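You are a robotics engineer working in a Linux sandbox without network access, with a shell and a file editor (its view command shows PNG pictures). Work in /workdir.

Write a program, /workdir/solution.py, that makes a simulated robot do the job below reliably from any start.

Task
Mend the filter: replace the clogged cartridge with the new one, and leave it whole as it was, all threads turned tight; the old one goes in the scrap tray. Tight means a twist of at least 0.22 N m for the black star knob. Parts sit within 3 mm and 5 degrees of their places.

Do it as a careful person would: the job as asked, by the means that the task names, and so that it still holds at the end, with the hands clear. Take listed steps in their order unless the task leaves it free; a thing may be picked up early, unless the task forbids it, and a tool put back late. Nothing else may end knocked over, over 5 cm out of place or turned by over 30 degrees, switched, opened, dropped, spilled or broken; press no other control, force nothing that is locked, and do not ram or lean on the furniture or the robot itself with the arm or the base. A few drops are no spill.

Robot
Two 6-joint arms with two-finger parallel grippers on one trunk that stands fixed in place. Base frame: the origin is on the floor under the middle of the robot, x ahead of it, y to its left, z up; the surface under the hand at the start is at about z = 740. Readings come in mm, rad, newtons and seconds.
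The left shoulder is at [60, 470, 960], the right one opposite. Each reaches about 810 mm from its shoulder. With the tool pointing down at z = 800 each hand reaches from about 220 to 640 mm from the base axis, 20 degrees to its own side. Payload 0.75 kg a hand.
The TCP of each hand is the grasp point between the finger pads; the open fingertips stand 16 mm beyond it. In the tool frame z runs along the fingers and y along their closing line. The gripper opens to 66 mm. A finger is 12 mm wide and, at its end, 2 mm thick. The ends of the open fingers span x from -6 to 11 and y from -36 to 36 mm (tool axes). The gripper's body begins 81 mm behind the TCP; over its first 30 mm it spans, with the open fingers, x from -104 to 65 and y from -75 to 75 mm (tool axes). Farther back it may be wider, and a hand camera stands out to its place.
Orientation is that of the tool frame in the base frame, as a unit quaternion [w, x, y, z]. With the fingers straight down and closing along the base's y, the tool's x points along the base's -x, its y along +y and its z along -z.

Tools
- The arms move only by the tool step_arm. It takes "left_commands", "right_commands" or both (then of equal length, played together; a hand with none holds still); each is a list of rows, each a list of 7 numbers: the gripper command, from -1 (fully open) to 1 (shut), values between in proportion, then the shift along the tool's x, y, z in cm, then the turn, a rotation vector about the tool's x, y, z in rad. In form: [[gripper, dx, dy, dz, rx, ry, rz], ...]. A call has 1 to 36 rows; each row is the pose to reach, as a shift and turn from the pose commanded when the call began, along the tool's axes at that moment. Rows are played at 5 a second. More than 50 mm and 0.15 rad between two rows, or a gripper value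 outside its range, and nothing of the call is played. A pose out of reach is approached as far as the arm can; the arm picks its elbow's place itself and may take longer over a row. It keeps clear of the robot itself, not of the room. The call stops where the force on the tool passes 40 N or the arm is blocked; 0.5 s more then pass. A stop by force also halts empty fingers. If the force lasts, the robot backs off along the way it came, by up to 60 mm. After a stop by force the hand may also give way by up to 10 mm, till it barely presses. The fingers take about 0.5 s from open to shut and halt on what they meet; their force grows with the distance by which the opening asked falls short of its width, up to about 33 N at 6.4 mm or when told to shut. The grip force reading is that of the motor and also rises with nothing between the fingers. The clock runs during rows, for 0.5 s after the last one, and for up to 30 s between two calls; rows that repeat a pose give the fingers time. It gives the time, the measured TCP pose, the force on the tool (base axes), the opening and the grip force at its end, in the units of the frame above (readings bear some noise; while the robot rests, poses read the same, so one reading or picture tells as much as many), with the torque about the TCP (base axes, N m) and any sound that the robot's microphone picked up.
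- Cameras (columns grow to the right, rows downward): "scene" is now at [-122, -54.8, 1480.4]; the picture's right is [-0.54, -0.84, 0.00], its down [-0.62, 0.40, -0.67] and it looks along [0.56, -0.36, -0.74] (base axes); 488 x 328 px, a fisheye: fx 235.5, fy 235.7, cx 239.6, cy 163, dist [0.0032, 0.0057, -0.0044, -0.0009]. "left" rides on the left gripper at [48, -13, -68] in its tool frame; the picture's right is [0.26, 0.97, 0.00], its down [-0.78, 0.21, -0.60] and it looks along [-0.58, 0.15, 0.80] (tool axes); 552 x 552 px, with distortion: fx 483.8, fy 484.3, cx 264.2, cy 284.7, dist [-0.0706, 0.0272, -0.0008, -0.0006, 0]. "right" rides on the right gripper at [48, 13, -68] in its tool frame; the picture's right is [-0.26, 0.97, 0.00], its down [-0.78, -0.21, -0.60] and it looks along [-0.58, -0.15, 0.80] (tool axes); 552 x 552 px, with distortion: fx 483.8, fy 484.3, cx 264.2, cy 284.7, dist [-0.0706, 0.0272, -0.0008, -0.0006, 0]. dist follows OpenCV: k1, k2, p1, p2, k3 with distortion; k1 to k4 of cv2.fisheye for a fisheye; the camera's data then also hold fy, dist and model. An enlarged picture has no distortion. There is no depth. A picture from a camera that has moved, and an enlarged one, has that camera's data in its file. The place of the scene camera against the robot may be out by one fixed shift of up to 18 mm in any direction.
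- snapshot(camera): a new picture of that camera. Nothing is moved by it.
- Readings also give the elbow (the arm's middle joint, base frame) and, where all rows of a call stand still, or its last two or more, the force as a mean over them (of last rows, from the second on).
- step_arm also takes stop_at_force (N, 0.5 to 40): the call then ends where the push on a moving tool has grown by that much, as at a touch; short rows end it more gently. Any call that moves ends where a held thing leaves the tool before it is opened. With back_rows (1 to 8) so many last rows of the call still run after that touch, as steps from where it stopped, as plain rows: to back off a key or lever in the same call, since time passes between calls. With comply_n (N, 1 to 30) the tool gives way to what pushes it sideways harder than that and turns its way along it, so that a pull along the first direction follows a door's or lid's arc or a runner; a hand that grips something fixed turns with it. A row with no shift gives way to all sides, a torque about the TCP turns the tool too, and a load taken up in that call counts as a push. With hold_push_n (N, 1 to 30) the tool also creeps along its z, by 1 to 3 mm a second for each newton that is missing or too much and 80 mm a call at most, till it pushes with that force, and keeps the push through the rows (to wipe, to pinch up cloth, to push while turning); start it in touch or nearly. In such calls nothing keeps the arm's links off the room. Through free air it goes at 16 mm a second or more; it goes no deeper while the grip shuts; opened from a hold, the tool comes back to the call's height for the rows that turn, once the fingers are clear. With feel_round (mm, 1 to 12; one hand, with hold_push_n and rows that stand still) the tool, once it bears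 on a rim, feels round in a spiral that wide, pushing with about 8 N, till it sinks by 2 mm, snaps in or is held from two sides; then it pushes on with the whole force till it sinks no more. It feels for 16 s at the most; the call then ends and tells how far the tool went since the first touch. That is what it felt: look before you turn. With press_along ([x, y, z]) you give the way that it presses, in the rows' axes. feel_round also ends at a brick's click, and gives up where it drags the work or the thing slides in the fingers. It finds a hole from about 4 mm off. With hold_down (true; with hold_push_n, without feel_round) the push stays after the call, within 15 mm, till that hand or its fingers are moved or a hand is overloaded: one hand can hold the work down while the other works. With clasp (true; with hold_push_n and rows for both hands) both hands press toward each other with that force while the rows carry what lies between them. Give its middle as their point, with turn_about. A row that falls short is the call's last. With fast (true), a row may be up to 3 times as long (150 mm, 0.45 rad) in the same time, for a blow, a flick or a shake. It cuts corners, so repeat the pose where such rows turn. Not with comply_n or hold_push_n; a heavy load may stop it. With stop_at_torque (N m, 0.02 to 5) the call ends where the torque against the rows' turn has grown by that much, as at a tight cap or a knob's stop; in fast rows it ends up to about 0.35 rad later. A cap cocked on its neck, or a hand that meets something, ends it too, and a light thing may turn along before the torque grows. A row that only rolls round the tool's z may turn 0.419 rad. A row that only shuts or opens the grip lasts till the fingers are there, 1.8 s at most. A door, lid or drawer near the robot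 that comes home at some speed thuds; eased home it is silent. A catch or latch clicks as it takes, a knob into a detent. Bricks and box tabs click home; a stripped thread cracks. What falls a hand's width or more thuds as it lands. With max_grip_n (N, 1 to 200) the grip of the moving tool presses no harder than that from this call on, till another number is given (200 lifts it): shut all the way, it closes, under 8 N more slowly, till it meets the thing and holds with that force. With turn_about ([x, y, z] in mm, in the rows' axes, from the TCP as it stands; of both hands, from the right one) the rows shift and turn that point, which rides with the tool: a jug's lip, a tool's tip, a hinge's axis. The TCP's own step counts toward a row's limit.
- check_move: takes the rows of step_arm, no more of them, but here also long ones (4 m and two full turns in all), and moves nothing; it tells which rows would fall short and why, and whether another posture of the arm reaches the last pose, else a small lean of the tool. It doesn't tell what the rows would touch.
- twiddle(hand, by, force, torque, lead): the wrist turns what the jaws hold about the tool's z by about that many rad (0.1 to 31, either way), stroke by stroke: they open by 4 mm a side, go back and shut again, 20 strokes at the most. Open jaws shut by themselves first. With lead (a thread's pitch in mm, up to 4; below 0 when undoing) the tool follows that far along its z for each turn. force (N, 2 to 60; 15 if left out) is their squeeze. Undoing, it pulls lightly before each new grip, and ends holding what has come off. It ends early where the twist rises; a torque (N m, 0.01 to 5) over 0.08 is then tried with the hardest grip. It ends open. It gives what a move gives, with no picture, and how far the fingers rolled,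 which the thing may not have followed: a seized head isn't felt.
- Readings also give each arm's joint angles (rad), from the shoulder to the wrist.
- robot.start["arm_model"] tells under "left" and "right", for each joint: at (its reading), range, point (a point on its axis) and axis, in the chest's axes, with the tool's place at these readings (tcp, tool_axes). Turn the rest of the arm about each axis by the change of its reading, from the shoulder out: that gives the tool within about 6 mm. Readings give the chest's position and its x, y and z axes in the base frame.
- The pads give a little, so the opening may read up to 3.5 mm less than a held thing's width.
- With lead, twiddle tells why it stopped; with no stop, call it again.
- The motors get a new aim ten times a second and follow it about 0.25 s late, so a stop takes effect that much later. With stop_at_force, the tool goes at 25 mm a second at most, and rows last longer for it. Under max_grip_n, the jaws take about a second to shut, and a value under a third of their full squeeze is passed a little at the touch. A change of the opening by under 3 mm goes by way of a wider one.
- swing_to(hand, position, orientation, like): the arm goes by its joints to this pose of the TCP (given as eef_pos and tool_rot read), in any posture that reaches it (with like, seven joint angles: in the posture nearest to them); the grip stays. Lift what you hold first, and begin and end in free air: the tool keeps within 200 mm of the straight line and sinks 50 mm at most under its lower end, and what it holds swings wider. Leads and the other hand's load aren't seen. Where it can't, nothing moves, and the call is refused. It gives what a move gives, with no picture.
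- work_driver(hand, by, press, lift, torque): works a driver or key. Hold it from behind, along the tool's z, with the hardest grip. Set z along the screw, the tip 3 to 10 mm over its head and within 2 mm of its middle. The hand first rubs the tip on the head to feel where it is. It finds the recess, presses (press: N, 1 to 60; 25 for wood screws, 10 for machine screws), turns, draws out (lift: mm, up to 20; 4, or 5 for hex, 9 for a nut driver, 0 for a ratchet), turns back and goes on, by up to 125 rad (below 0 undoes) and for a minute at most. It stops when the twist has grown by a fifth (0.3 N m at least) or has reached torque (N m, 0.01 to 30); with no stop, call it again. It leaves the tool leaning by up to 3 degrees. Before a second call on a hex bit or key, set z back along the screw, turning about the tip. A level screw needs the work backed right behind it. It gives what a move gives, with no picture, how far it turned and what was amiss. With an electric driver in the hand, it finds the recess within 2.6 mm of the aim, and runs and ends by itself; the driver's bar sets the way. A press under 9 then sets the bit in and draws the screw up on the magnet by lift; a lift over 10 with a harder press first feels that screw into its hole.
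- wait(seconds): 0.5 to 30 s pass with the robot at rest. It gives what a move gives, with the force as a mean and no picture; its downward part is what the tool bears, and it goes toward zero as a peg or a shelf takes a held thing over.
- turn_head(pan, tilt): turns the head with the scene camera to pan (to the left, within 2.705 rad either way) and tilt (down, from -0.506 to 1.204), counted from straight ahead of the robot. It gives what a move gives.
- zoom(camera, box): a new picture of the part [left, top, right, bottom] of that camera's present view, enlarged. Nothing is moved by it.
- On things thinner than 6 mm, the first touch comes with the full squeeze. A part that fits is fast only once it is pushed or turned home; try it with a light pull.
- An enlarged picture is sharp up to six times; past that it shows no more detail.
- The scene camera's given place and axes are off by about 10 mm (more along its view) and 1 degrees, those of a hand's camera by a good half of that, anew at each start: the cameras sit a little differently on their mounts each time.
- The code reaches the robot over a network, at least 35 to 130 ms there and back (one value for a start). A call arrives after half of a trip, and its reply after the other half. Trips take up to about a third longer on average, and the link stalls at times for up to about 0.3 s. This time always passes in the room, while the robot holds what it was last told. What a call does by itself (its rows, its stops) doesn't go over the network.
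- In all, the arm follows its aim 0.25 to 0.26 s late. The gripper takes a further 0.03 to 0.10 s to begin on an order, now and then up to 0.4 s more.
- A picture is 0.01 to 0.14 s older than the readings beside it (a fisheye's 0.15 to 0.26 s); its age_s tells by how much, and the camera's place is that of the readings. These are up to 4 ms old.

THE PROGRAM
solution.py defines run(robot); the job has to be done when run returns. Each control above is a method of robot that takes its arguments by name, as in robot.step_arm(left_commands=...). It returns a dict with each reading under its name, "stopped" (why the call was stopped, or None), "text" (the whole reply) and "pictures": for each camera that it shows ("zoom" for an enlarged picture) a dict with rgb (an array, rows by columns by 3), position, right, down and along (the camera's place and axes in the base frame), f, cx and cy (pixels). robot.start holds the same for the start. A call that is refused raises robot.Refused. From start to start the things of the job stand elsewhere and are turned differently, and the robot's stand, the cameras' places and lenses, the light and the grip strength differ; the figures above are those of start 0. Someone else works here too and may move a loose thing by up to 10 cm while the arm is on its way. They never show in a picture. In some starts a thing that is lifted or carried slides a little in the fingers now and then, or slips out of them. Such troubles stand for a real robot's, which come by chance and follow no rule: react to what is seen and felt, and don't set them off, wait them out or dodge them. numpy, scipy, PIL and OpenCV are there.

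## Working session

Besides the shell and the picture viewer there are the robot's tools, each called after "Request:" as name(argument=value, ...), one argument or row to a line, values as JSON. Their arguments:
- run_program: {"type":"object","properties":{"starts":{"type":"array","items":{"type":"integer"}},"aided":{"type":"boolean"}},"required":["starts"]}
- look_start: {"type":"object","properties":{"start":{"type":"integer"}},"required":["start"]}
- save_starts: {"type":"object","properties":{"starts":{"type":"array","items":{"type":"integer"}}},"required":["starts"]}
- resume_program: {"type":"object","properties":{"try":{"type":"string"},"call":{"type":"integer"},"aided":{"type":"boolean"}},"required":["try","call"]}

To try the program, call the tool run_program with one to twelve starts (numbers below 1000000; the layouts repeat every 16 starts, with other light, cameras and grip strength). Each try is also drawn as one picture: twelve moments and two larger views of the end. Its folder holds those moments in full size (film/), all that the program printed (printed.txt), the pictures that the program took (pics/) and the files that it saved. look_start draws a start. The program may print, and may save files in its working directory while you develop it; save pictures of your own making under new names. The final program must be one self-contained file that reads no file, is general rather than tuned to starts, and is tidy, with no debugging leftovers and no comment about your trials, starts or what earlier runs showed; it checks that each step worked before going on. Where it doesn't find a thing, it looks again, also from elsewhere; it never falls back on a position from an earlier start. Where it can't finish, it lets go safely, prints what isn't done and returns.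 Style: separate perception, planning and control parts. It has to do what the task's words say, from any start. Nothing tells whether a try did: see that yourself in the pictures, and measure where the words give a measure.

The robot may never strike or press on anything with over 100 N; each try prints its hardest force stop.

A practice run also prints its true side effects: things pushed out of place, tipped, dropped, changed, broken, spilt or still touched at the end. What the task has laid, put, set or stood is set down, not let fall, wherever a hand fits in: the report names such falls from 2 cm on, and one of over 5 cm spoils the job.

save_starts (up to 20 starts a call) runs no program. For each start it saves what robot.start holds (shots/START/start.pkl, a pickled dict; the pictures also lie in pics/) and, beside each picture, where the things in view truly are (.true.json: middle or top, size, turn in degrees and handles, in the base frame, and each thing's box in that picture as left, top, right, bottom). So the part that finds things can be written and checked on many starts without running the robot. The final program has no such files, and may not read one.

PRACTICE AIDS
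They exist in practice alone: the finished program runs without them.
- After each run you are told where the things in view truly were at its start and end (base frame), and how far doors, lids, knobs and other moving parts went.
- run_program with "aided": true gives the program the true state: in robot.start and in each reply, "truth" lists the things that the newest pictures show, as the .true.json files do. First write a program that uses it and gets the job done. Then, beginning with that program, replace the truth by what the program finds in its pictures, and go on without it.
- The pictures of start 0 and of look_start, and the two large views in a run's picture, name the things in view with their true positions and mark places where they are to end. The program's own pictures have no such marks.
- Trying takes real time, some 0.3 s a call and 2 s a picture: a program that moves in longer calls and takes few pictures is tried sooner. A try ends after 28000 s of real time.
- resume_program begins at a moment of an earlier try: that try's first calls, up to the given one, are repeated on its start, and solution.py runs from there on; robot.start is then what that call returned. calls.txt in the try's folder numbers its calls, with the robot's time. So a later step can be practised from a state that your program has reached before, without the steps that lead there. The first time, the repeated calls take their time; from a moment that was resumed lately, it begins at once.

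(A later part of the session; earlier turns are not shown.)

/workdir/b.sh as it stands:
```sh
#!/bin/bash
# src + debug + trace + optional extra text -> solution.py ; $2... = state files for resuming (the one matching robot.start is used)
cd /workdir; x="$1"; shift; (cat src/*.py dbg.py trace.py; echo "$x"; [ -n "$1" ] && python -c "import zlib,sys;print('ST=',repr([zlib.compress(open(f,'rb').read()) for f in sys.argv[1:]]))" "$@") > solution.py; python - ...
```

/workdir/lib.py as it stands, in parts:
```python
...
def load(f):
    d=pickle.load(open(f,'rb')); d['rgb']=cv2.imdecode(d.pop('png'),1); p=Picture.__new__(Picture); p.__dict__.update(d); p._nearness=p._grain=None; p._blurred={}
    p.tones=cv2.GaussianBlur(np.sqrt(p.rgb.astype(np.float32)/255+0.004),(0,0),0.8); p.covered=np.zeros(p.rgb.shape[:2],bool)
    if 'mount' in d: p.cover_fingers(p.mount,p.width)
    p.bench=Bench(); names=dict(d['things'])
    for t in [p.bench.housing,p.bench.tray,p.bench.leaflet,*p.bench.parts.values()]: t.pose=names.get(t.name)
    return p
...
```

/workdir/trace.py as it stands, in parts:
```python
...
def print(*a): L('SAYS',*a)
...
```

Request:
run_program(
  starts=[101,102,103,104,105,106,107,108,109,110,111,112],
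)

```text
start 101: the program ran to its end; ended at 1067 s after 392 calls; force stops 0; side effects: none; picture: runs/044_start101/film.png
truly, at the start (base frame, mm): cartridge middle [385.0, -191.0, 782.0], turned -130.0 degrees; filter hood middle [315.0, 70.0, 853.0], turned -90.0 degrees; black star knob middle [315.0, 128.0, 830.0], turned -90.0 degrees; black star knob middle [315.0, 12.0, 830.0], turned -90.0 degrees; scrap top [395.0, 320.0, 744.0], turned -90.0 degrees; scrap tray middle [395.0, 320.0, 755.0], turned -90.0 degrees; leaflet middle [638.0, -32.0, 873.0], turned -103.0 degrees
truly, at the end (base frame, mm): pressure plate middle [316.0, 70.0, 847.0], turned -90.0 degrees; filter spring middle [316.0, 70.0, 856.0], turned -90.0 degrees; filter hood middle [316.0, 70.0, 853.0], turned -90.0 degrees; black star knob middle [315.0, 128.0, 830.0], turned -18.0 degrees; black star knob middle [315.0, 12.0, 830.0], turned -174.0 degrees; clogged cartridge middle [395.0, 321.0, 786.0], turned -53.0 degrees; scrap top [395.0, 320.0, 744.0], turned -90.0 degrees; scrap tray middle [395.0, 320.0, 755.0], turned -90.0 degrees
The right knob is tight: its twist reads 0.53 N m.
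The left knob is tight: its twist reads 0.46 N m.
The filter is mended, and the clogged cartridge is in the scrap tray.

start 102: the program ran to its end; ended at 1134 s after 424 calls; force stops 0; side effects: none; picture: runs/044_start102/film.png
truly, at the start (base frame, mm): cartridge middle [302.0, -198.0, 782.0], turned 92.0 degrees; filter hood middle [415.0, -30.0, 853.0], turned -90.0 degrees; black star knob middle [415.0, 28.0, 830.0], turned -90.0 degrees; black star knob middle [415.0, -88.0, 830.0], turned -90.0 degrees; scrap top [495.0, 220.0, 744.0], turned -90.0 degrees; scrap tray middle [495.0, 220.0, 755.0], turned -90.0 degrees; leaflet middle [619.0, -136.0, 873.0], turned -81.0 degrees
truly, at the end (base frame, mm): filter hood middle [415.0, -31.0, 853.0], turned -90.0 degrees; black star knob middle [415.0, 28.0, 830.0], turned 168.0 degrees; black star knob middle [415.0, -88.0, 830.0], turned -108.0 degrees; clogged cartridge middle [495.0, 220.0, 786.0], turned -68.0 degrees; scrap top [495.0, 220.0, 744.0], turned -90.0 degrees
The right knob is tight: its twist reads 0.48 N m.
The left knob is tight: its twist reads 0.47 N m.
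The filter is mended, and the clogged cartridge is in the scrap tray.

start 103: the program ran to its end; ended at 1525 s after 535 calls; force stops 0; side effects: none; picture: runs/044_start103/film.png
truly, at the start (base frame, mm): cartridge middle [295.0, -124.0, 782.0], turned 76.0 degrees; filter hood middle [415.0, 70.0, 853.0], turned -90.0 degrees; black star knob middle [415.0, 128.0, 830.0], turned -90.0 degrees; black star knob middle [415.0, 12.0, 830.0], turned -90.0 degrees; scrap top [495.0, 320.0, 744.0], turned -90.0 degrees; scrap tray middle [495.0, 320.0, 755.0], turned -90.0 degrees
truly, at the end (base frame, mm): pressure plate middle [415.0, 71.0, 847.0], turned -87.0 degrees; filter spring middle [414.0, 71.0, 856.0], turned -91.0 degrees; filter hood middle [415.0, 70.0, 853.0], turned -90.0 degrees; black star knob middle [415.0, 128.0, 830.0], turned -54.0 degrees; black star knob middle [415.0, 12.0, 830.0], turned 139.0 degrees; clogged cartridge middle [491.0, 320.0, 786.0], turned -60.0 degrees; scrap top [495.0, 320.0, 744.0], turned -90.0 degrees; scrap tray middle [495.0, 320.0, 755.0], turned -90.0 degrees
Looking again: the hood slipped out of the fingers.
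The right knob is tight: its twist reads 0.52 N m.
The left knob is tight: its twist reads 0.46 N m.
The filter is mended, and the clogged cartridge is in the scrap tray.

start 104: the program ran to its end; ended at 558 s after 201 calls; force stops 0; side effects: none; picture: runs/044_start104/film.png
truly, at the start (base frame, mm): cartridge middle [473.0, -265.0, 782.0], turned -90.0 degrees; filter hood middle [415.0, 70.0, 853.0], turned -90.0 degrees; black star knob middle [415.0, 128.0, 830.0], turned -90.0 degrees; black star knob middle [415.0, 12.0, 830.0], turned -90.0 degrees; scrap top [495.0, 320.0, 744.0], turned -90.0 degrees; scrap tray middle [495.0, 320.0, 755.0], turned -90.0 degrees
truly, at the end (base frame, mm): cartridge middle [397.0, -81.0, 782.0], turned 8.0 degrees; pressure plate middle [291.0, -9.0, 754.0], turned -120.0 degrees; filter spring middle [289.0, 189.0, 751.0], turned -105.0 degrees; filter hood middle [343.0, 391.0, 783.0], turned -90.0 degrees; black star knob middle [349.0, 253.0, 752.0], turned 165.0 degrees; black star knob middle [290.0, 91.0, 752.0], turned -47.0 degrees; clogged cartridge middle [494.0, 321.0, 786.0], turned -60.0 degrees; scrap top [495.0, 320.0, 744.0], turned -90.0 degrees; scrap tray middle [495.0, 320.0, 755.0], turned -90.0 degrees
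Stopped: the right arm cannot reach [408.  79. 905.].
Not done: fit the new cartridge; fit the pressure plate; fit the spring; fit the hood; screw on the right knob; screw on the left knob; clear the hands.

start 105: the program ran to its end; ended at 1084 s after 401 calls; force stops 0; side effects: none; picture: runs/044_start105/film.png
truly, at the start (base frame, mm): cartridge middle [418.0, -181.0, 782.0], turned -9.0 degrees; filter hood middle [365.0, -30.0, 853.0], turned -90.0 degrees; black star knob middle [365.0, 28.0, 830.0], turned -90.0 degrees; black star knob middle [365.0, -88.0, 830.0], turned -90.0 degrees; scrap top [445.0, 220.0, 744.0], turned -90.0 degrees; scrap tray middle [445.0, 220.0, 755.0], turned -90.0 degrees
truly, at the end (base frame, mm): filter hood middle [365.0, -30.0, 853.0], turned -90.0 degrees; black star knob middle [365.0, 28.0, 830.0], turned 68.0 degrees; black star knob middle [365.0, -88.0, 830.0], turned -172.0 degrees; clogged cartridge middle [445.0, 219.0, 786.0], turned -60.0 degrees; scrap top [445.0, 220.0, 744.0], turned -90.0 degrees
Looking again: the right knob slipped out of the fingers.
The right knob is tight: its twist reads 0.45 N m.
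The left knob is tight: its twist reads 0.45 N m.
The filter is mended, and the clogged cartridge is in the scrap tray.

start 106: the program ran to its end; ended at 1108 s after 427 calls; force stops 0; side effects: none; picture: runs/044_start106/film.png
truly, at the start (base frame, mm): cartridge middle [513.0, -220.0, 782.0], turned -23.0 degrees; filter hood middle [365.0, -30.0, 853.0], turned -90.0 degrees; black star knob middle [365.0, 28.0, 830.0], turned -90.0 degrees; black star knob middle [365.0, -88.0, 830.0], turned -90.0 degrees; scrap top [445.0, 220.0, 744.0], turned -90.0 degrees; scrap tray middle [445.0, 220.0, 755.0], turned -90.0 degrees; leaflet middle [648.0, 107.0, 873.0], turned -88.0 degrees
truly, at the end (base frame, mm): filter hood middle [364.0, -30.0, 853.0], turned -90.0 degrees; black star knob middle [365.0, 28.0, 830.0], turned 35.0 degrees; black star knob middle [365.0, -88.0, 830.0], turned -170.0 degrees; clogged cartridge middle [447.0, 219.0, 786.0], turned -68.0 degrees; scrap top [445.0, 220.0, 744.0], turned -90.0 degrees; scrap tray middle [445.0, 220.0, 755.0], turned -90.0 degrees
Looking again: the pressure plate slipped out of the fingers.
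The right knob is tight: its twist reads 0.63 N m.
The left knob is tight: its twist reads 0.48 N m.
The filter is mended, and the clogged cartridge is in the scrap tray.

start 107: the program ran to its end; ended at 1079 s after 395 calls; force stops 0; side effects: none; picture: runs/044_start107/film.png
truly, at the start (base frame, mm): cartridge middle [230.0, -213.0, 782.0], turned -139.0 degrees; filter hood middle [315.0, 20.0, 853.0], turned -90.0 degrees; black star knob middle [315.0, 78.0, 830.0], turned -90.0 degrees; black star knob middle [315.0, -38.0, 830.0], turned -90.0 degrees; scrap top [395.0, 270.0, 744.0], turned -90.0 degrees; scrap tray middle [395.0, 270.0, 755.0], turned -90.0 degrees; leaflet middle [617.0, 136.0, 873.0], turned -88.0 degrees
truly, at the end (base frame, mm): filter spring middle [315.0, 21.0, 856.0], turned -90.0 degrees; filter hood middle [314.0, 19.0, 853.0], turned -90.0 degrees; black star knob middle [315.0, 78.0, 830.0], turned 126.0 degrees; black star knob middle [315.0, -38.0, 830.0], turned 144.0 degrees; clogged cartridge middle [396.0, 270.0, 786.0], turned -59.0 degrees; scrap top [395.0, 270.0, 744.0], turned -90.0 degrees; scrap tray middle [395.0, 270.0, 755.0], turned -90.0 degrees
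The right knob is tight: its twist reads 0.48 N m.
The left knob is tight: its twist reads 0.45 N m.
The filter is mended, and the clogged cartridge is in the scrap tray.

start 108: the program ran to its end; ended at 1148 s after 446 calls; force stops 0; side effects: none; picture: runs/044_start108/film.png
truly, at the start (base frame, mm): cartridge middle [472.0, -285.0, 782.0], turned 54.0 degrees; filter hood middle [365.0, 20.0, 853.0], turned -90.0 degrees; black star knob middle [365.0, 78.0, 830.0], turned -90.0 degrees; black star knob middle [365.0, -38.0, 830.0], turned -90.0 degrees; scrap top [445.0, 270.0, 744.0], turned -90.0 degrees; scrap tray middle [445.0, 270.0, 755.0], turned -90.0 degrees; leaflet middle [692.0, -47.0, 873.0], turned -78.0 degrees
truly, at the end (base frame, mm): filter hood middle [365.0, 20.0, 853.0], turned -90.0 degrees; black star knob middle [365.0, 78.0, 830.0], turned -86.0 degrees; black star knob middle [365.0, -38.0, 830.0], turned 111.0 degrees; clogged cartridge middle [444.0, 269.0, 786.0], turned -60.0 degrees; scrap top [445.0, 270.0, 744.0], turned -90.0 degrees; scrap tray middle [445.0, 270.0, 755.0], turned -90.0 degrees
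The right knob is tight: its twist reads 0.48 N m.
The left knob is tight: its twist reads 0.45 N m.
The filter is mended, and the clogged cartridge is in the scrap tray.

start 109: the program ran to its end; ended at 1431 s after 471 calls; force stops 1, the hardest at 40 N; side effects: none; picture: runs/044_start109/film.png
truly, at the start (base frame, mm): cartridge middle [377.0, -77.0, 782.0], turned 141.0 degrees; filter hood middle [465.0, 70.0, 853.0], turned -90.0 degrees; black star knob middle [465.0, 128.0, 830.0], turned -90.0 degrees; black star knob middle [465.0, 12.0, 830.0], turned -90.0 degrees; scrap top [545.0, 320.0, 744.0], turned -90.0 degrees; scrap tray middle [545.0, 320.0, 755.0], turned -90.0 degrees
truly, at the end (base frame, mm): pressure plate middle [464.0, 70.0, 847.0], turned -91.0 degrees; filter spring middle [465.0, 70.0, 856.0], turned -92.0 degrees; filter hood middle [465.0, 71.0, 853.0], turned -90.0 degrees; black star knob middle [465.0, 128.0, 830.0], turned -151.0 degrees; black star knob middle [465.0, 12.0, 830.0], turned -121.0 degrees; clogged cartridge middle [545.0, 321.0, 786.0], turned -60.0 degrees; scrap top [545.0, 320.0, 744.0], turned -90.0 degrees; scrap tray middle [545.0, 320.0, 755.0], turned -90.0 degrees
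The right knob is tight: its twist reads 0.45 N m.
The left knob is tight: its twist reads 0.46 N m.
The filter is mended, and the clogged cartridge is in the scrap tray.

start 110: the program ran to its end; ended at 1114 s after 410 calls; force stops 0; side effects: none; picture: runs/044_start110/film.png
truly, at the start (base frame, mm): cartridge middle [361.0, -263.0, 782.0], turned -127.0 degrees; filter hood middle [315.0, 20.0, 853.0], turned -90.0 degrees; black star knob middle [315.0, 78.0, 830.0], turned -90.0 degrees; black star knob middle [315.0, -38.0, 830.0], turned -90.0 degrees; scrap top [395.0, 270.0, 744.0], turned -90.0 degrees; scrap tray middle [395.0, 270.0, 755.0], turned -90.0 degrees; leaflet middle [595.0, -100.0, 873.0], turned -69.0 degrees
truly, at the end (base frame, mm): filter hood middle [315.0, 20.0, 853.0], turned -90.0 degrees; black star knob middle [315.0, 78.0, 830.0], turned 53.0 degrees; black star knob middle [315.0, -38.0, 830.0], turned 78.0 degrees; clogged cartridge middle [396.0, 269.0, 786.0], turned -60.0 degrees; scrap top [395.0, 270.0, 744.0], turned -90.0 degrees; scrap tray middle [395.0, 270.0, 755.0], turned -90.0 degrees
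The right knob is tight: its twist reads 0.50 N m.
The left knob is tight: its twist reads 0.49 N m.
The filter is mended, and the clogged cartridge is in the scrap tray.

start 111: the program ran to its end; ended at 1069 s after 396 calls; force stops 0; side effects: none; picture: runs/044_start111/film.png
truly, at the start (base frame, mm): cartridge middle [460.0, 11.0, 782.0], turned 63.0 degrees; filter hood middle [315.0, 20.0, 853.0], turned -90.0 degrees; black star knob middle [315.0, 78.0, 830.0], turned -90.0 degrees; black star knob middle [315.0, -38.0, 830.0], turned -90.0 degrees; scrap top [395.0, 270.0, 744.0], turned -90.0 degrees; scrap tray middle [395.0, 270.0, 755.0], turned -90.0 degrees; leaflet middle [659.0, -33.0, 873.0], turned -89.0 degrees
truly, at the end (base frame, mm): cartridge middle [315.0, 20.0, 798.0], turned 48.0 degrees; filter spring middle [314.0, 19.0, 856.0], turned -90.0 degrees; filter hood middle [315.0, 19.0, 853.0], turned -90.0 degrees; black star knob middle [315.0, 78.0, 830.0], turned 106.0 degrees; black star knob middle [315.0, -38.0, 830.0], turned 85.0 degrees; clogged cartridge middle [393.0, 270.0, 786.0], turned -60.0 degrees; scrap top [395.0, 270.0, 744.0], turned -90.0 degrees; scrap tray middle [395.0, 270.0, 755.0], turned -90.0 degrees
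The right knob is tight: its twist reads 0.51 N m.
The left knob is tight: its twist reads 0.46 N m.
The filter is mended, and the clogged cartridge is in the scrap tray.

start 112: the program ran to its end; ended at 1184 s after 405 calls; force stops 0; side effects: none; picture: runs/044_start112/film.png
truly, at the start (base frame, mm): cartridge middle [337.0, -256.0, 782.0], turned -34.0 degrees; filter hood middle [365.0, -80.0, 853.0], turned -90.0 degrees; black star knob middle [365.0, -22.0, 830.0], turned -90.0 degrees; black star knob middle [365.0, -138.0, 830.0], turned -90.0 degrees; scrap top [445.0, 170.0, 744.0], turned -90.0 degrees; scrap tray middle [445.0, 170.0, 755.0], turned -90.0 degrees
truly, at the end (base frame, mm): filter hood middle [365.0, -80.0, 853.0], turned -90.0 degrees; black star knob middle [365.0, -22.0, 830.0], turned 36.0 degrees; black star knob middle [365.0, -138.0, 830.0], turned 10.0 degrees; clogged cartridge middle [446.0, 170.0, 786.0], turned -45.0 degrees; scrap top [445.0, 170.0, 744.0], turned -90.0 degrees
The right knob is tight: its twist reads 0.49 N m.
The left knob is tight: its twist reads 0.53 N m.
The filter is mended, and the clogged cartridge is in the scrap tray.
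```

```bash
cd /workdir; tail -25 runs/044_start104/calls.txt | cut -c1-200; grep -n -i -E "stop|force" runs/044_start109/calls.txt | head; ls runs/044_start104/pics | tail -8; ls runs/044_start109/film; ls runs/044_start109/pics | wc -l
```

```text
177 508.8 s snapshot
178 509.2 s zoom
179 512.1 s step_arm
180 514.3 s step_arm
181 515.5 s step_arm
182 517.7 s step_arm
183 519.3 s step_arm
184 519.3 s snapshot
185 523.6 s step_arm
186 527.5 s step_arm
187 527.5 s snapshot
188 529.7 s step_arm
189 531.8 s step_arm
190 531.9 s snapshot
191 533.8 s step_arm
192 535.6 s step_arm
193 539.9 s step_arm
194 539.9 s snapshot
195 543.7 s step_arm
196 545.7 s step_arm
197 547.9 s step_arm
198 549.5 s step_arm
199 552.7 s step_arm
200 553.7 s step_arm
201 557.9 s step_arm
220_left.json
220_left.png
223_right.json
223_right.png
226_right.json
226_right.png
231_right.json
231_right.png
00_0s.png
01_34s.png
02_91s.png
03_163s.png
04_235s.png
05_343s.png
06_436s.png
07_618s.png
08_845s.png
09_1055s.png
10_1243s.png
11_1431s.png
198
```

View /workdir/runs/044_start104/film.png

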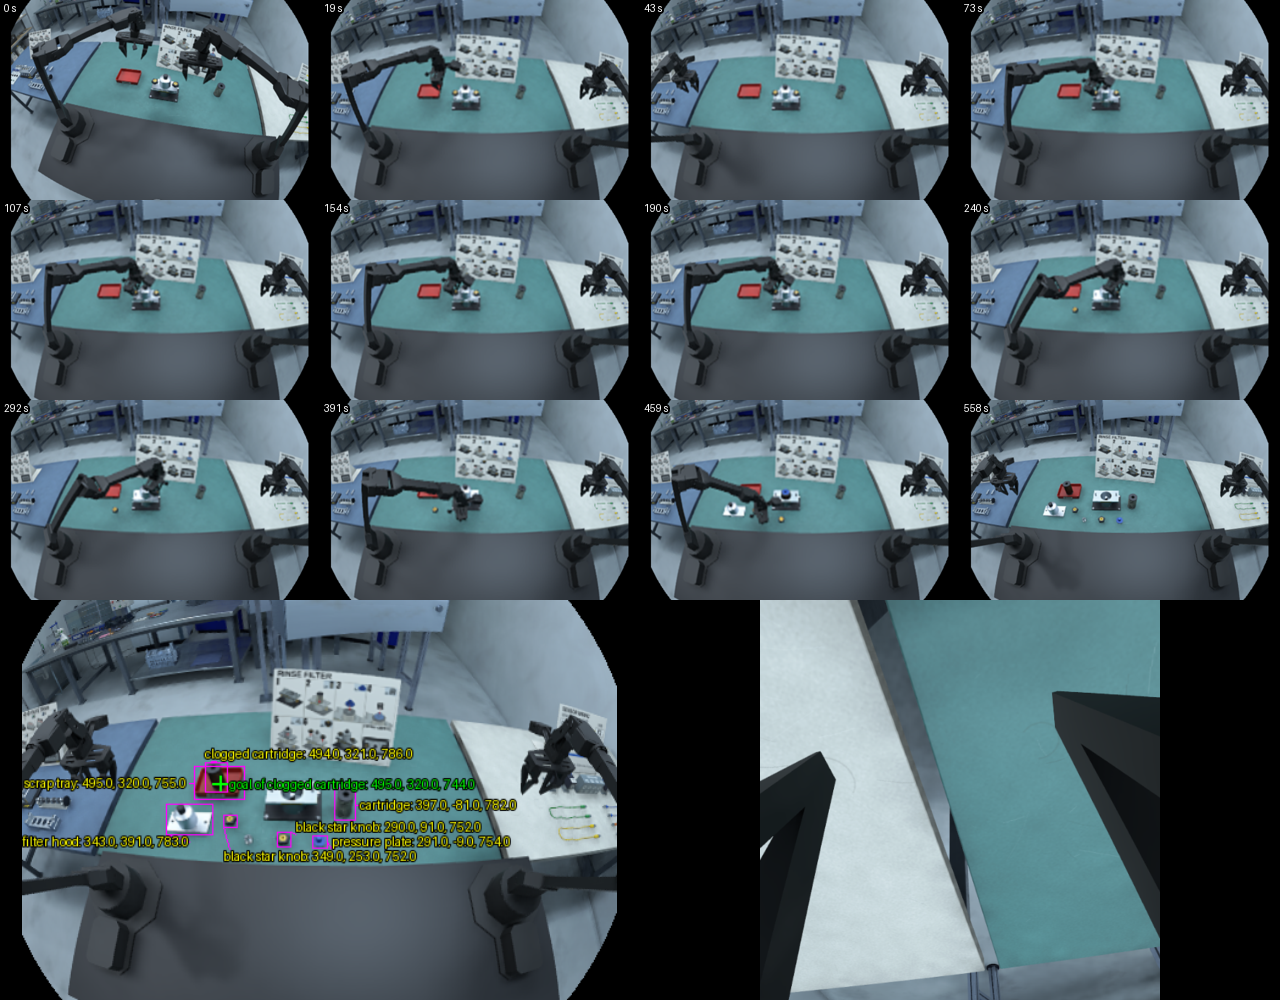

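View /workdir/runs/044_start109/film.png

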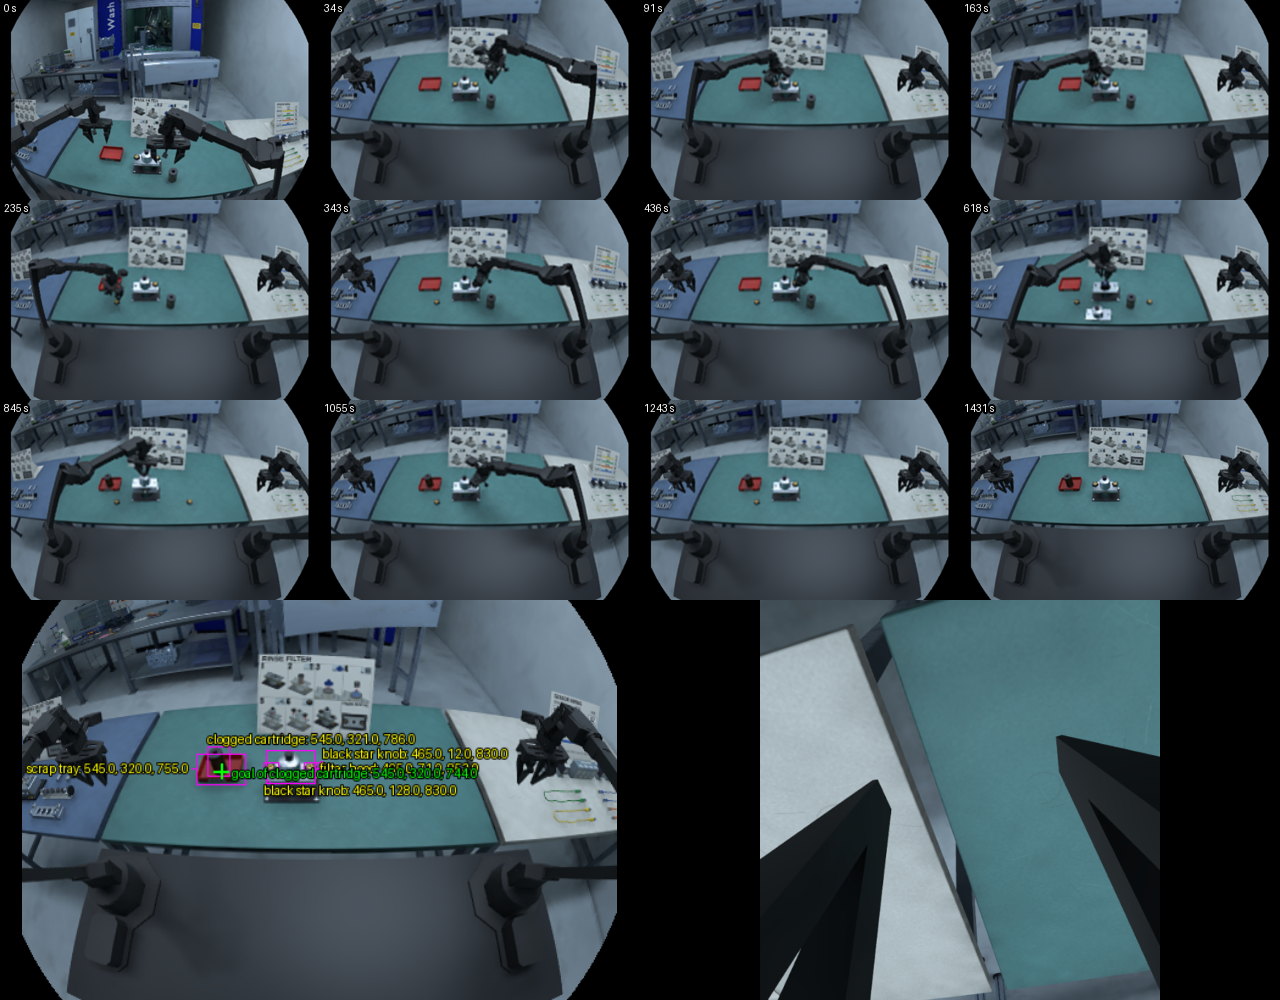

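```bash
cd /workdir; ./b.sh ""
```

```text
(no output)
```

Request:
run_program(
  starts=[104,109],
  aided=true,
)

```text
start 104: the program ran to its end; ended at 1087 s after 407 calls; force stops 0; side effects: none; picture: runs/045_start104/film.png
truly, at the start (base frame, mm): cartridge middle [473.0, -265.0, 782.0], turned -90.0 degrees; filter hood middle [415.0, 70.0, 853.0], turned -90.0 degrees; black star knob middle [415.0, 128.0, 830.0], turned -90.0 degrees; black star knob middle [415.0, 12.0, 830.0], turned -90.0 degrees; scrap top [495.0, 320.0, 744.0], turned -90.0 degrees; scrap tray middle [495.0, 320.0, 755.0], turned -90.0 degrees
truly, at the end (base frame, mm): filter spring middle [414.0, 71.0, 856.0], turned -83.0 degrees; filter hood middle [415.0, 70.0, 853.0], turned -90.0 degrees; black star knob middle [415.0, 128.0, 830.0], turned -171.0 degrees; black star knob middle [415.0, 12.0, 830.0], turned 30.0 degrees; clogged cartridge middle [495.0, 321.0, 786.0], turned -60.0 degrees; scrap top [495.0, 320.0, 744.0], turned -90.0 degrees; scrap tray middle [495.0, 320.0, 755.0], turned -90.0 degrees
340 SAYS The right knob is tight: its twist reads 0.47 N m.
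404 SAYS The left knob is tight: its twist reads 0.51 N m.
407 DONE

start 109: the program ran to its end; ended at 1490 s after 517 calls; force stops 0; side effects: none; picture: runs/045_start109/film.png
truly, at the start (base frame, mm): cartridge middle [377.0, -77.0, 782.0], turned 141.0 degrees; filter hood middle [465.0, 70.0, 853.0], turned -90.0 degrees; black star knob middle [465.0, 128.0, 830.0], turned -90.0 degrees; black star knob middle [465.0, 12.0, 830.0], turned -90.0 degrees; scrap top [545.0, 320.0, 744.0], turned -90.0 degrees; scrap tray middle [545.0, 320.0, 755.0], turned -90.0 degrees
truly, at the end (base frame, mm): filter hood middle [465.0, 70.0, 853.0], turned -90.0 degrees; black star knob middle [465.0, 128.0, 830.0], turned 152.0 degrees; black star knob middle [465.0, 12.0, 830.0], turned -135.0 degrees; clogged cartridge middle [545.0, 322.0, 786.0], turned -60.0 degrees; scrap top [545.0, 320.0, 744.0], turned -90.0 degrees; scrap tray middle [545.0, 320.0, 755.0], turned -90.0 degrees
313 SAYS Looking again: the right knob is not where it was.
439 SAYS The right knob is tight: its twist reads 0.55 N m.
514 SAYS The left knob is tight: its twist reads 0.46 N m.
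517 DONE
```

```bash
cd /workdir; awk '/STEP 7 /,/STEP 8 /' runs/045_start104/log.txt; echo; awk '/STEP 11 /,/STEP 12 /' runs/045_start109/log.txt | cut -c1-170
```

```text
 179  519 STEP 7 fit the new cartridge
 179  519   approach new cartridge right cost 3.3 pitch 25 facing -15 -> [406.1  77.2 756. ] 52
 182  527    spot new cartridge 0.00/0/0 0.78/81/3 [ 459.2 -257.1    1.5] hand [ 0.6  0.6 44.2] err [-5.   0.7  2. ] tilt 0
 185  531    spot new cartridge 0.00/0/0 0.79/100/4 [ 458.  -256.8    1.8] hand [ 0.1 -0.8 -1.2] err [-6.1  1.   2.3] tilt 0
 187  535   grasped 46.4 err [-6.1  2.   1.3] tilt 0
 190  541    grip 0.33/78/3 0.92/75/2 [-1.3  0.1  0.3 -0.4  0.5  0.6] w 46.4 err [-2.3 -0.9  1.3] tilt 1
 190  541    loc 0.88/25/1 -
 192  545    settle [ 0.3 -0.5 -1.3] err [-2.7 -0.5  1.2] tilt 1
 193  545    grip 0.33/78/2 0.96/75/1 [-0.  0.  0. -0. -0.  0.] w 46.4 err [-2.7 -0.5  1.2] tilt 1
 193  545    loc 0.86/28/1 -
 195  549    settle [ 0.2 -0.3 -1.6] err [-2.7 -0.4  1.4] tilt 1
 196  552    push 1.0 miss [-1.9 -0.4 -5.4] F [ 1.3  2.1 -0.6] err [-3.1 -0.7  1.1] tilt 1
 197  555    push 1.5 miss [-1.9  0.1  2.7] F [-5.7 -5.7  6.8] err [-3.1 -0.   1.2] tilt 1
 201  561    loc 0.74/54/1 [ 1.3  0.1 -0.2 -0.1 -0.2 -0.1]
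 201  561    spot new cartridge 0.78/87/2 [405.3  76.5  16.8] hand [-2.  -1.9 45.2] err [-0.8 -0.6  1.3] tilt 0
 201  561 STEP 8 fit the pressure plate

 310  853 STEP 11 screw on the right knob
 310  853   approach right knob right cost 3.4 pitch 25 facing 98 -> [454.1   5.1 825.5] 68
 313  863    loc 0.61/337/2 0.61/340/1 [ 0.2 -0.1 -0.   0.   0.  -0. ]
 313  863 SAYS Looking again: the right knob is not where it was.
 317  873    loc 0.06/36/0 0.99/85/0 [ 0. -0. -0. -0. -0. -0.]
 319  885   examine [ 361.5 -111.1  748.4] 0.72 [ 358.2 -111.6  751.4] tilt 1
 319  885   found right knob 0.00/0/0 [ 358.2 -111.6  739.9] err [-1.2 -0.7 -0.6] tilt 0
 319  885   approach right knob right cost 2.9 pitch 20 facing 7 -> [454.1   5.1 825.5] 68
 321  894    spot right knob 1.00/26/0 1.00/36/0 [ 357.4 -110.7   -0.1] hand [-0.3  0.  44.7] err [-1.9  0.2 -0.6] tilt 0
 324  899    spot right knob 0.00/0/0 1.00/36/0 [ 357.8 -110.8   -0.2] hand [-1.3 -0.5 -1.3] err [-1.6  0.2 -0.7] tilt 0
 329  906   grasped 37.0 err [-1.6  1.2 -0.7] tilt 1
 332  913    grip 0.17/36/0 1.00/36/1 [-0.1  0.  -0.1  0.4 -0.2 -0.4] w 37.0 err [-0.4 -0.4  0.2] tilt 1
 332  913    loc 0.59/176/1 [-0.1  0.1  0.2  0.  -0.1 -0.1]
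 334  916    settle [0.7 0.3 1.7] err [-0.6  0.3  0.2] tilt 0
 335  916    grip 0.25/36/1 1.00/36/1 [ 0.  -0.  -0.   0.1 -0.  -0.1] w 37.0 err [-0.6  0.2  0.2] tilt 0
 335  916    loc 0.66/154/3 [-0.1 -0.1 -0.1 -0.  -0.  -0. ]
 339  924    settle [-0.  -0.2 -1.1] err [-0.4 -0.2 -0.1] tilt 0
 340  926    push 1.0 miss [-0.3 -0.2 -4. ] F [ 0.5  1.2 -2.2] err [-0.6 -0.2  0.5] tilt 0
 341  928    push 1.5 miss [-0.   0.2  1.5] F [-0.5 -0.5  2.7] err [-0.3  0.2  0.5] tilt 0
 345  933    loc 0.70/137/5 [-0.2  0.   0.  -0.  -0.   0. ]
 345  933    spot right knob 1.00/36/0 [454.1   5.3  85.8] hand [-0.3 -1.4 43.4] err [-0.2  0.2  0.3] tilt 0
 345  933   approach right knob right cost 4.5 pitch 30 facing 75
 347  935    loc 0.71/119/2 [-0.   0.1  0.1 -0.  -0.   0. ]
 347  935    spot right knob 0.97/36/0 [453.9   5.2  85.6] hand [ 0.   0.6 43.1] err [-0.5  0.1  0.1] tilt 0
 350  939    loc 0.60/114/1 [-0.1 -0.  -0.1  0.   0.   0. ]
 350  939    spot right knob 0.94/36/0 [454.    5.   85.3] hand [-1.8 -1.  -3.7] err [-0.4 -0.1 -0.2] tilt 0
 352  942    loc 0.59/111/1 [-0.  0.  0. -0. -0. -0.]
 352  942    spot right knob 1.00/36/0 [454.1   5.1  85.3] hand [-0.4 -0.2  0.4] err [-0.3  0.1 -0.2] tilt 0
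 363 1027    loc 0.65/91/2 [ 0.  -0.4  0.1 -0.1  0.  -0. ]
 363 1027    spot right knob 0.94/36/0 [453.7   4.7  83.2] hand [0.5 0.7 0.2] err [-0.7 -0.3 -0.3] tilt 0
 374 1108    spot right knob 0.55/82/2 0.94/36/0 [453.7   4.6  80.9] hand [-0.7  0.7 -1.5] err [-0.7 -0.5  0.4] tilt 0
 378 1138    STOP stopped in row 32 (right hand): the torque grew by the amount asked; the commanded pose is now the measured on
 380 1139    spot right knob 0.48/83/2 0.94/36/1 [453.8   4.5  80. ] hand [-0.2  0.2 -3.1] err [-0.5 -0.5 -0.5] tilt 0
 385 1166    STOP stopped in row 11 (right hand): the torque grew by the amount asked; the commanded pose is now the measured on
 387 1167    spot right knob 0.51/83/2 0.94/36/0 [453.6   4.6  79.2] hand [-0.1 -0.2 -2.5] err [-0.8 -0.5 -0.3] tilt 0
 393 1194    STOP stopped in row 11 (right hand): the torque grew by the amount asked; the commanded pose is now the measured on
 395 1195    spot right knob 0.53/83/2 0.92/36/0 [453.5   4.7  78.7] hand [-0.1 -0.3 -2.4] err [-0.9 -0.4  0.2] tilt 0
 419 1220   twist 0.11 [(-127.0, 740.0), (69.0, 819.0)]
 425 1254    STOP stopped in row 30 (right hand): the torque grew by the amount asked; the commanded pose is now the measured on
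 427 1255    spot right knob 0.49/82/2 0.97/36/0 [453.6   4.5  77.9] hand [-0.1  0.1 -3. ] err [-0.8 -0.5 -0.6] tilt 0
 439 1268   twist 0.55 [(-127.0, 740.0), (-135.0, 818.0)]
 439 1268 SAYS The right knob is tight: its twist reads 0.55 N m.
 441 1273 STEP 12 screw on the left knob
```

```bash
cd /workdir; grep -c . runs/044_start109/calls.txt; grep -n swing runs/044_start109/calls.txt; sed -n '290,400p' runs/044_start109/calls.txt | awk '{printf "%s:%s:%s  ", $1,$2,$4} END{print ""}'
```

```text
471
1:1 1.7 s swing_to
2:2 4.0 s swing_to
352:352 946.2 s swing_to
365:365 1027.4 s swing_to
380:380 1114.6 s swing_to
401:401 1224.7 s swing_to
458:458 1410.0 s swing_to
290:828.8:step_arm  291:830.4:step_arm  292:831.6:step_arm  293:833.3:step_arm  294:836.5:step_arm  295:836.7:snapshot  296:839.0:step_arm  297:839.0:snapshot  298:841.5:step_arm  299:843.0:step_arm  300:844.6:step_arm  301:846.2:step_arm  302:849.0:step_arm  303:851.4:step_arm  304:852.5:step_arm  305:854.7:step_arm  306:856.5:step_arm  307:856.5:snapshot  308:861.7:step_arm  309:866.9:step_arm  310:867.0:snapshot  311:869.0:step_arm  312:871.2:step_arm  313:871.2:snapshot  314:873.0:step_arm  315:874.1:step_arm  316:875.9:step_arm  317:879.7:step_arm  318:879.8:snapshot  319:881.6:step_arm  320:883.1:step_arm  321:883.2:snapshot  322:885.5:step_arm  323:887.1:step_arm  324:888.6:step_arm  325:891.2:step_arm  326:892.8:step_arm  327:894.0:step_arm  328:896.1:step_arm  329:897.7:step_arm  330:897.8:snapshot  331:900.4:step_arm  332:900.4:snapshot  333:902.3:step_arm  334:904.3:step_arm  335:904.4:snapshot  336:906.3:step_arm  337:907.9:step_arm  338:909.7:step_arm  339:911.2:step_arm  340:911.3:snapshot  341:913.0:step_arm  342:914.6:step_arm  343:916.2:step_arm  344:918.4:step_arm  345:920.0:step_arm  346:921.5:step_arm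  347:931.3:step_arm  348:940.8:step_arm  349:944.2:step_arm  350:945.2:step_arm  351:945.3:snapshot  352:946.2:swing_to  353:947.8:step_arm  354:949.4:step_arm  355:958.8:step_arm  356:968.1:step_arm  357:978.9:step_arm  358:988.3:step_arm  359:997.1:step_arm  360:1006.8:step_arm  361:1016.3:step_arm  362:1025.0:step_arm  363:1026.4:step_arm  364:1026.5:snapshot  365:1027.4:swing_to  366:1029.0:step_arm  367:1030.6:step_arm  368:1032.3:step_arm  369:1034.1:step_arm  370:1045.5:step_arm  371:1055.2:step_arm  372:1066.2:step_arm  373:1075.7:step_arm  374:1084.4:step_arm  375:1094.1:step_arm  376:1103.5:step_arm  377:1112.4:step_arm  378:1113.6:step_arm  379:1113.7:snapshot  380:1114.6:swing_to  381:1116.2:step_arm  382:1117.8:step_arm  383:1127.2:step_arm  384:1136.8:step_arm  385:1147.6:step_arm  386:1157.0:step_arm  387:1166.0:step_arm  388:1176.1:step_arm  389:1185.5:step_arm  390:1197.2:step_arm  391:1201.0:step_arm  392:1201.1:snapshot  393:1202.8:step_arm  394:1204.4:step_arm  395:1206.2:step_arm  396:1208.0:step_arm  397:1218.2:step_arm  398:1222.5:step_arm  399:1223.7:step_arm  400:1223.8:snapshot  
```

```bash
cd /workdir; ls runs/044_start109/pics | grep png | tail -32 | tr '\n' ' '; grep -E "snapshot|zoom" runs/044_start109/calls.txt | tail -32 | awk '{printf "%s ",$1}'; echo; cat runs/044_start109/pics/$(ls runs/044_start109/pics | grep json | tail -1)
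```

```text
317_left.png 319_left.png 328_left.png 330_left.png 333_left.png 339_left.png 341_left.png 352_left.png 355_right.png 358_right.png 363_right.png 366_right.png 376_right.png 378_right.png 381_right.png 386_right.png 398_right.png 412_right.png 429_right.png 443_right.png 451_right.png 463_left.png 466_left.png 472_left.png 474_left.png 482_left.png 484_left.png 487_left.png 495_left.png 500_left.png 506_left.png 511_left.png 273 275 284 286 289 295 297 307 310 313 318 321 330 332 335 340 351 364 379 392 400 411 414 420 422 430 432 435 442 447 452 457 
{"position": [466.7, 172.9, 909.8], "right": [0.9931, -0.1048, 0.0522], "down": [-0.1156, -0.8054, 0.5814], "along": [-0.0189, -0.5834, -0.812], "f": 483.8, "cx": 264.2, "cy": 284.7, "fy": 484.3, "dist": [-0.0706, 0.0272, -0.0008, -0.0006, 0], "model": "radial", "age_s": 0.024}
```

```bash
cd /workdir; python - <<'EOF'
import cv2,json,numpy as np
ims=[]
for n in (386,398,412,429,443,451):
    f='runs/044_start109/pics/%d_right'%n
    print(n,json.load(open(f+'.json'))['position'])
    im=cv2.imread(f+'.png'); ims.append(cv2.resize((255*(im/255.)**0.7).astype(np.uint8),(420,420)))
cv2.imwrite('/tmp/s.png',np.vstack([np.hstack(ims[:3]),np.hstack(ims[3:])]))
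EOF
```

```text
386 [433.3, -58.0, 881.2]
398 [464.8, -63.1, 879.7]
412 [465.1, -64.0, 877.4]
429 [464.7, -63.8, 875.7]
443 [463.8, -63.9, 874.9]
451 [428.2, -46.7, 871.8]
```

View /tmp/s.png

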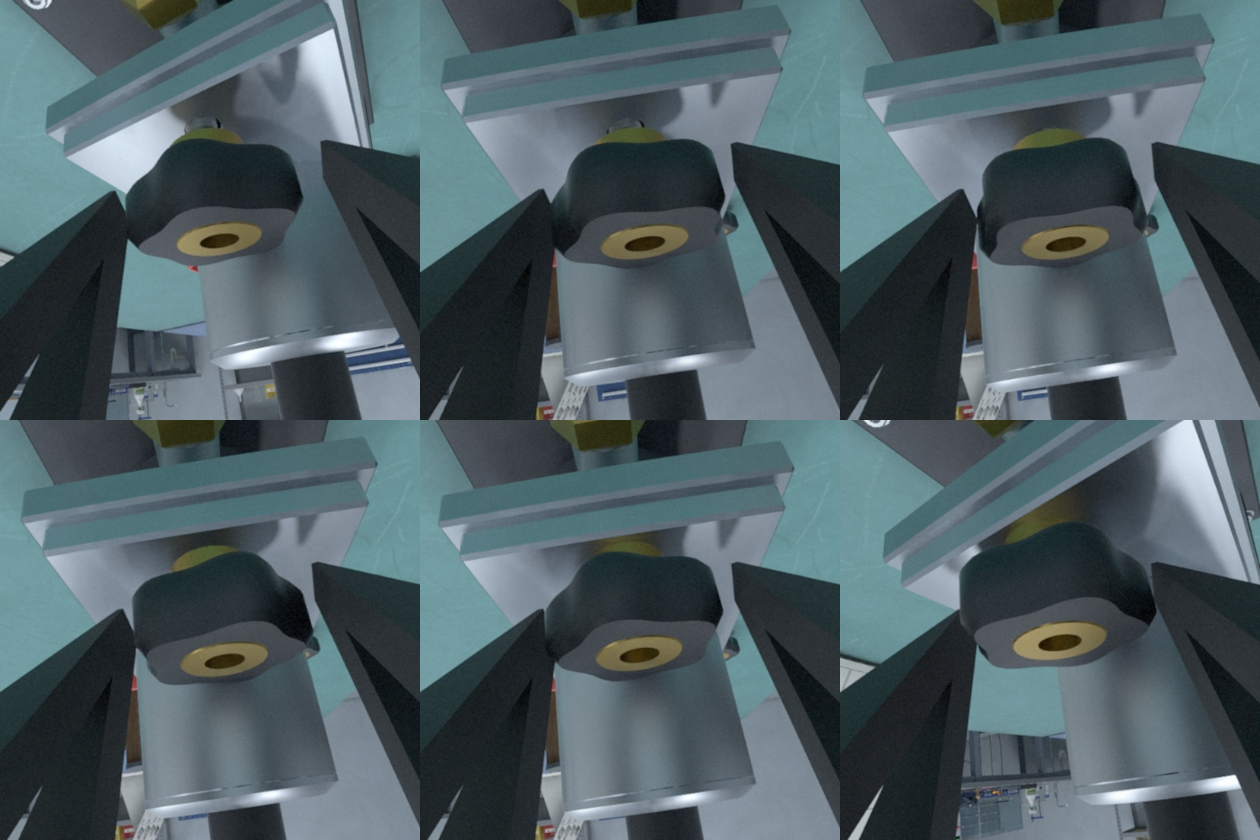

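```bash
cd /workdir; python - <<'EOF'
import cv2,json,numpy as np
ims=[]
for n in (223,226,231):
    f='runs/044_start104/pics/%d_right'%n
    print(n,json.load(open(f+'.json')))
    im=cv2.imread(f+'.png'); ims.append((255*(im/255.)**0.7).astype(np.uint8))
cv2.imwrite('/tmp/s.png',np.hstack(ims))
EOF
ls runs/045_start104/pics | sed -n 1,400p | grep right.png | tr '\n' ' '; ls runs/045_start104/*.st
```

```text
223 {'position': [407.1, -234.6, 904.7], 'right': [0.4561, 0.885, 0.0934], 'down': [0.3852, -0.291, 0.8758], 'along': [0.8022, -0.3635, -0.4737], 'f': 483.8, 'cx': 264.2, 'cy': 284.7, 'fy': 484.3, 'dist': [-0.0706, 0.0272, -0.0008, -0.0006, 0], 'model': 'radial', 'age_s': 0.047}
226 {'position': [406.0, -234.9, 859.2], 'right': [0.4559, 0.8855, 0.0902], 'down': [0.3889, -0.2893, 0.8747], 'along': [0.8006, -0.3637, -0.4763], 'f': 483.8, 'cx': 264.2, 'cy': 284.7, 'fy': 484.3, 'dist': [-0.0706, 0.0272, -0.0008, -0.0006, 0], 'model': 'radial', 'age_s': 0.02}
231 {'position': [364.5, 18.8, 958.1], 'right': [-0.6355, 0.7675, 0.0849], 'down': [0.4303, 0.2606, 0.8643], 'along': [0.6412, 0.5857, -0.4958], 'f': 483.8, 'cx': 264.2, 'cy': 284.7, 'fy': 484.3, 'dist': [-0.0706, 0.0272, -0.0008, -0.0006, 0], 'model': 'radial', 'age_s': 0.021}
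000_right.png 023_right.png 025_right.png 028_right.png 030_right.png 036_right.png 039_right.png 217_right.png 220_right.png 225_right.png 228_right.png 237_right.png 311_right.png 314_right.png 322_right.png 324_right.png 335_right.png runs/045_start104/st00_0.st
runs/045_start104/st01_32.st
runs/045_start104/st02_70.st
runs/045_start104/st03_113.st
runs/045_start104/st04_128.st
runs/045_start104/st05_144.st
runs/045_start104/st06_161.st
runs/045_start104/st07_179.st
runs/045_start104/st08_201.st
runs/045_start104/st09_222.st
runs/045_start104/st10_245.st
runs/045_start104/st11_268.st
runs/045_start104/st12_342.st
runs/045_start104/st13_406.st
```

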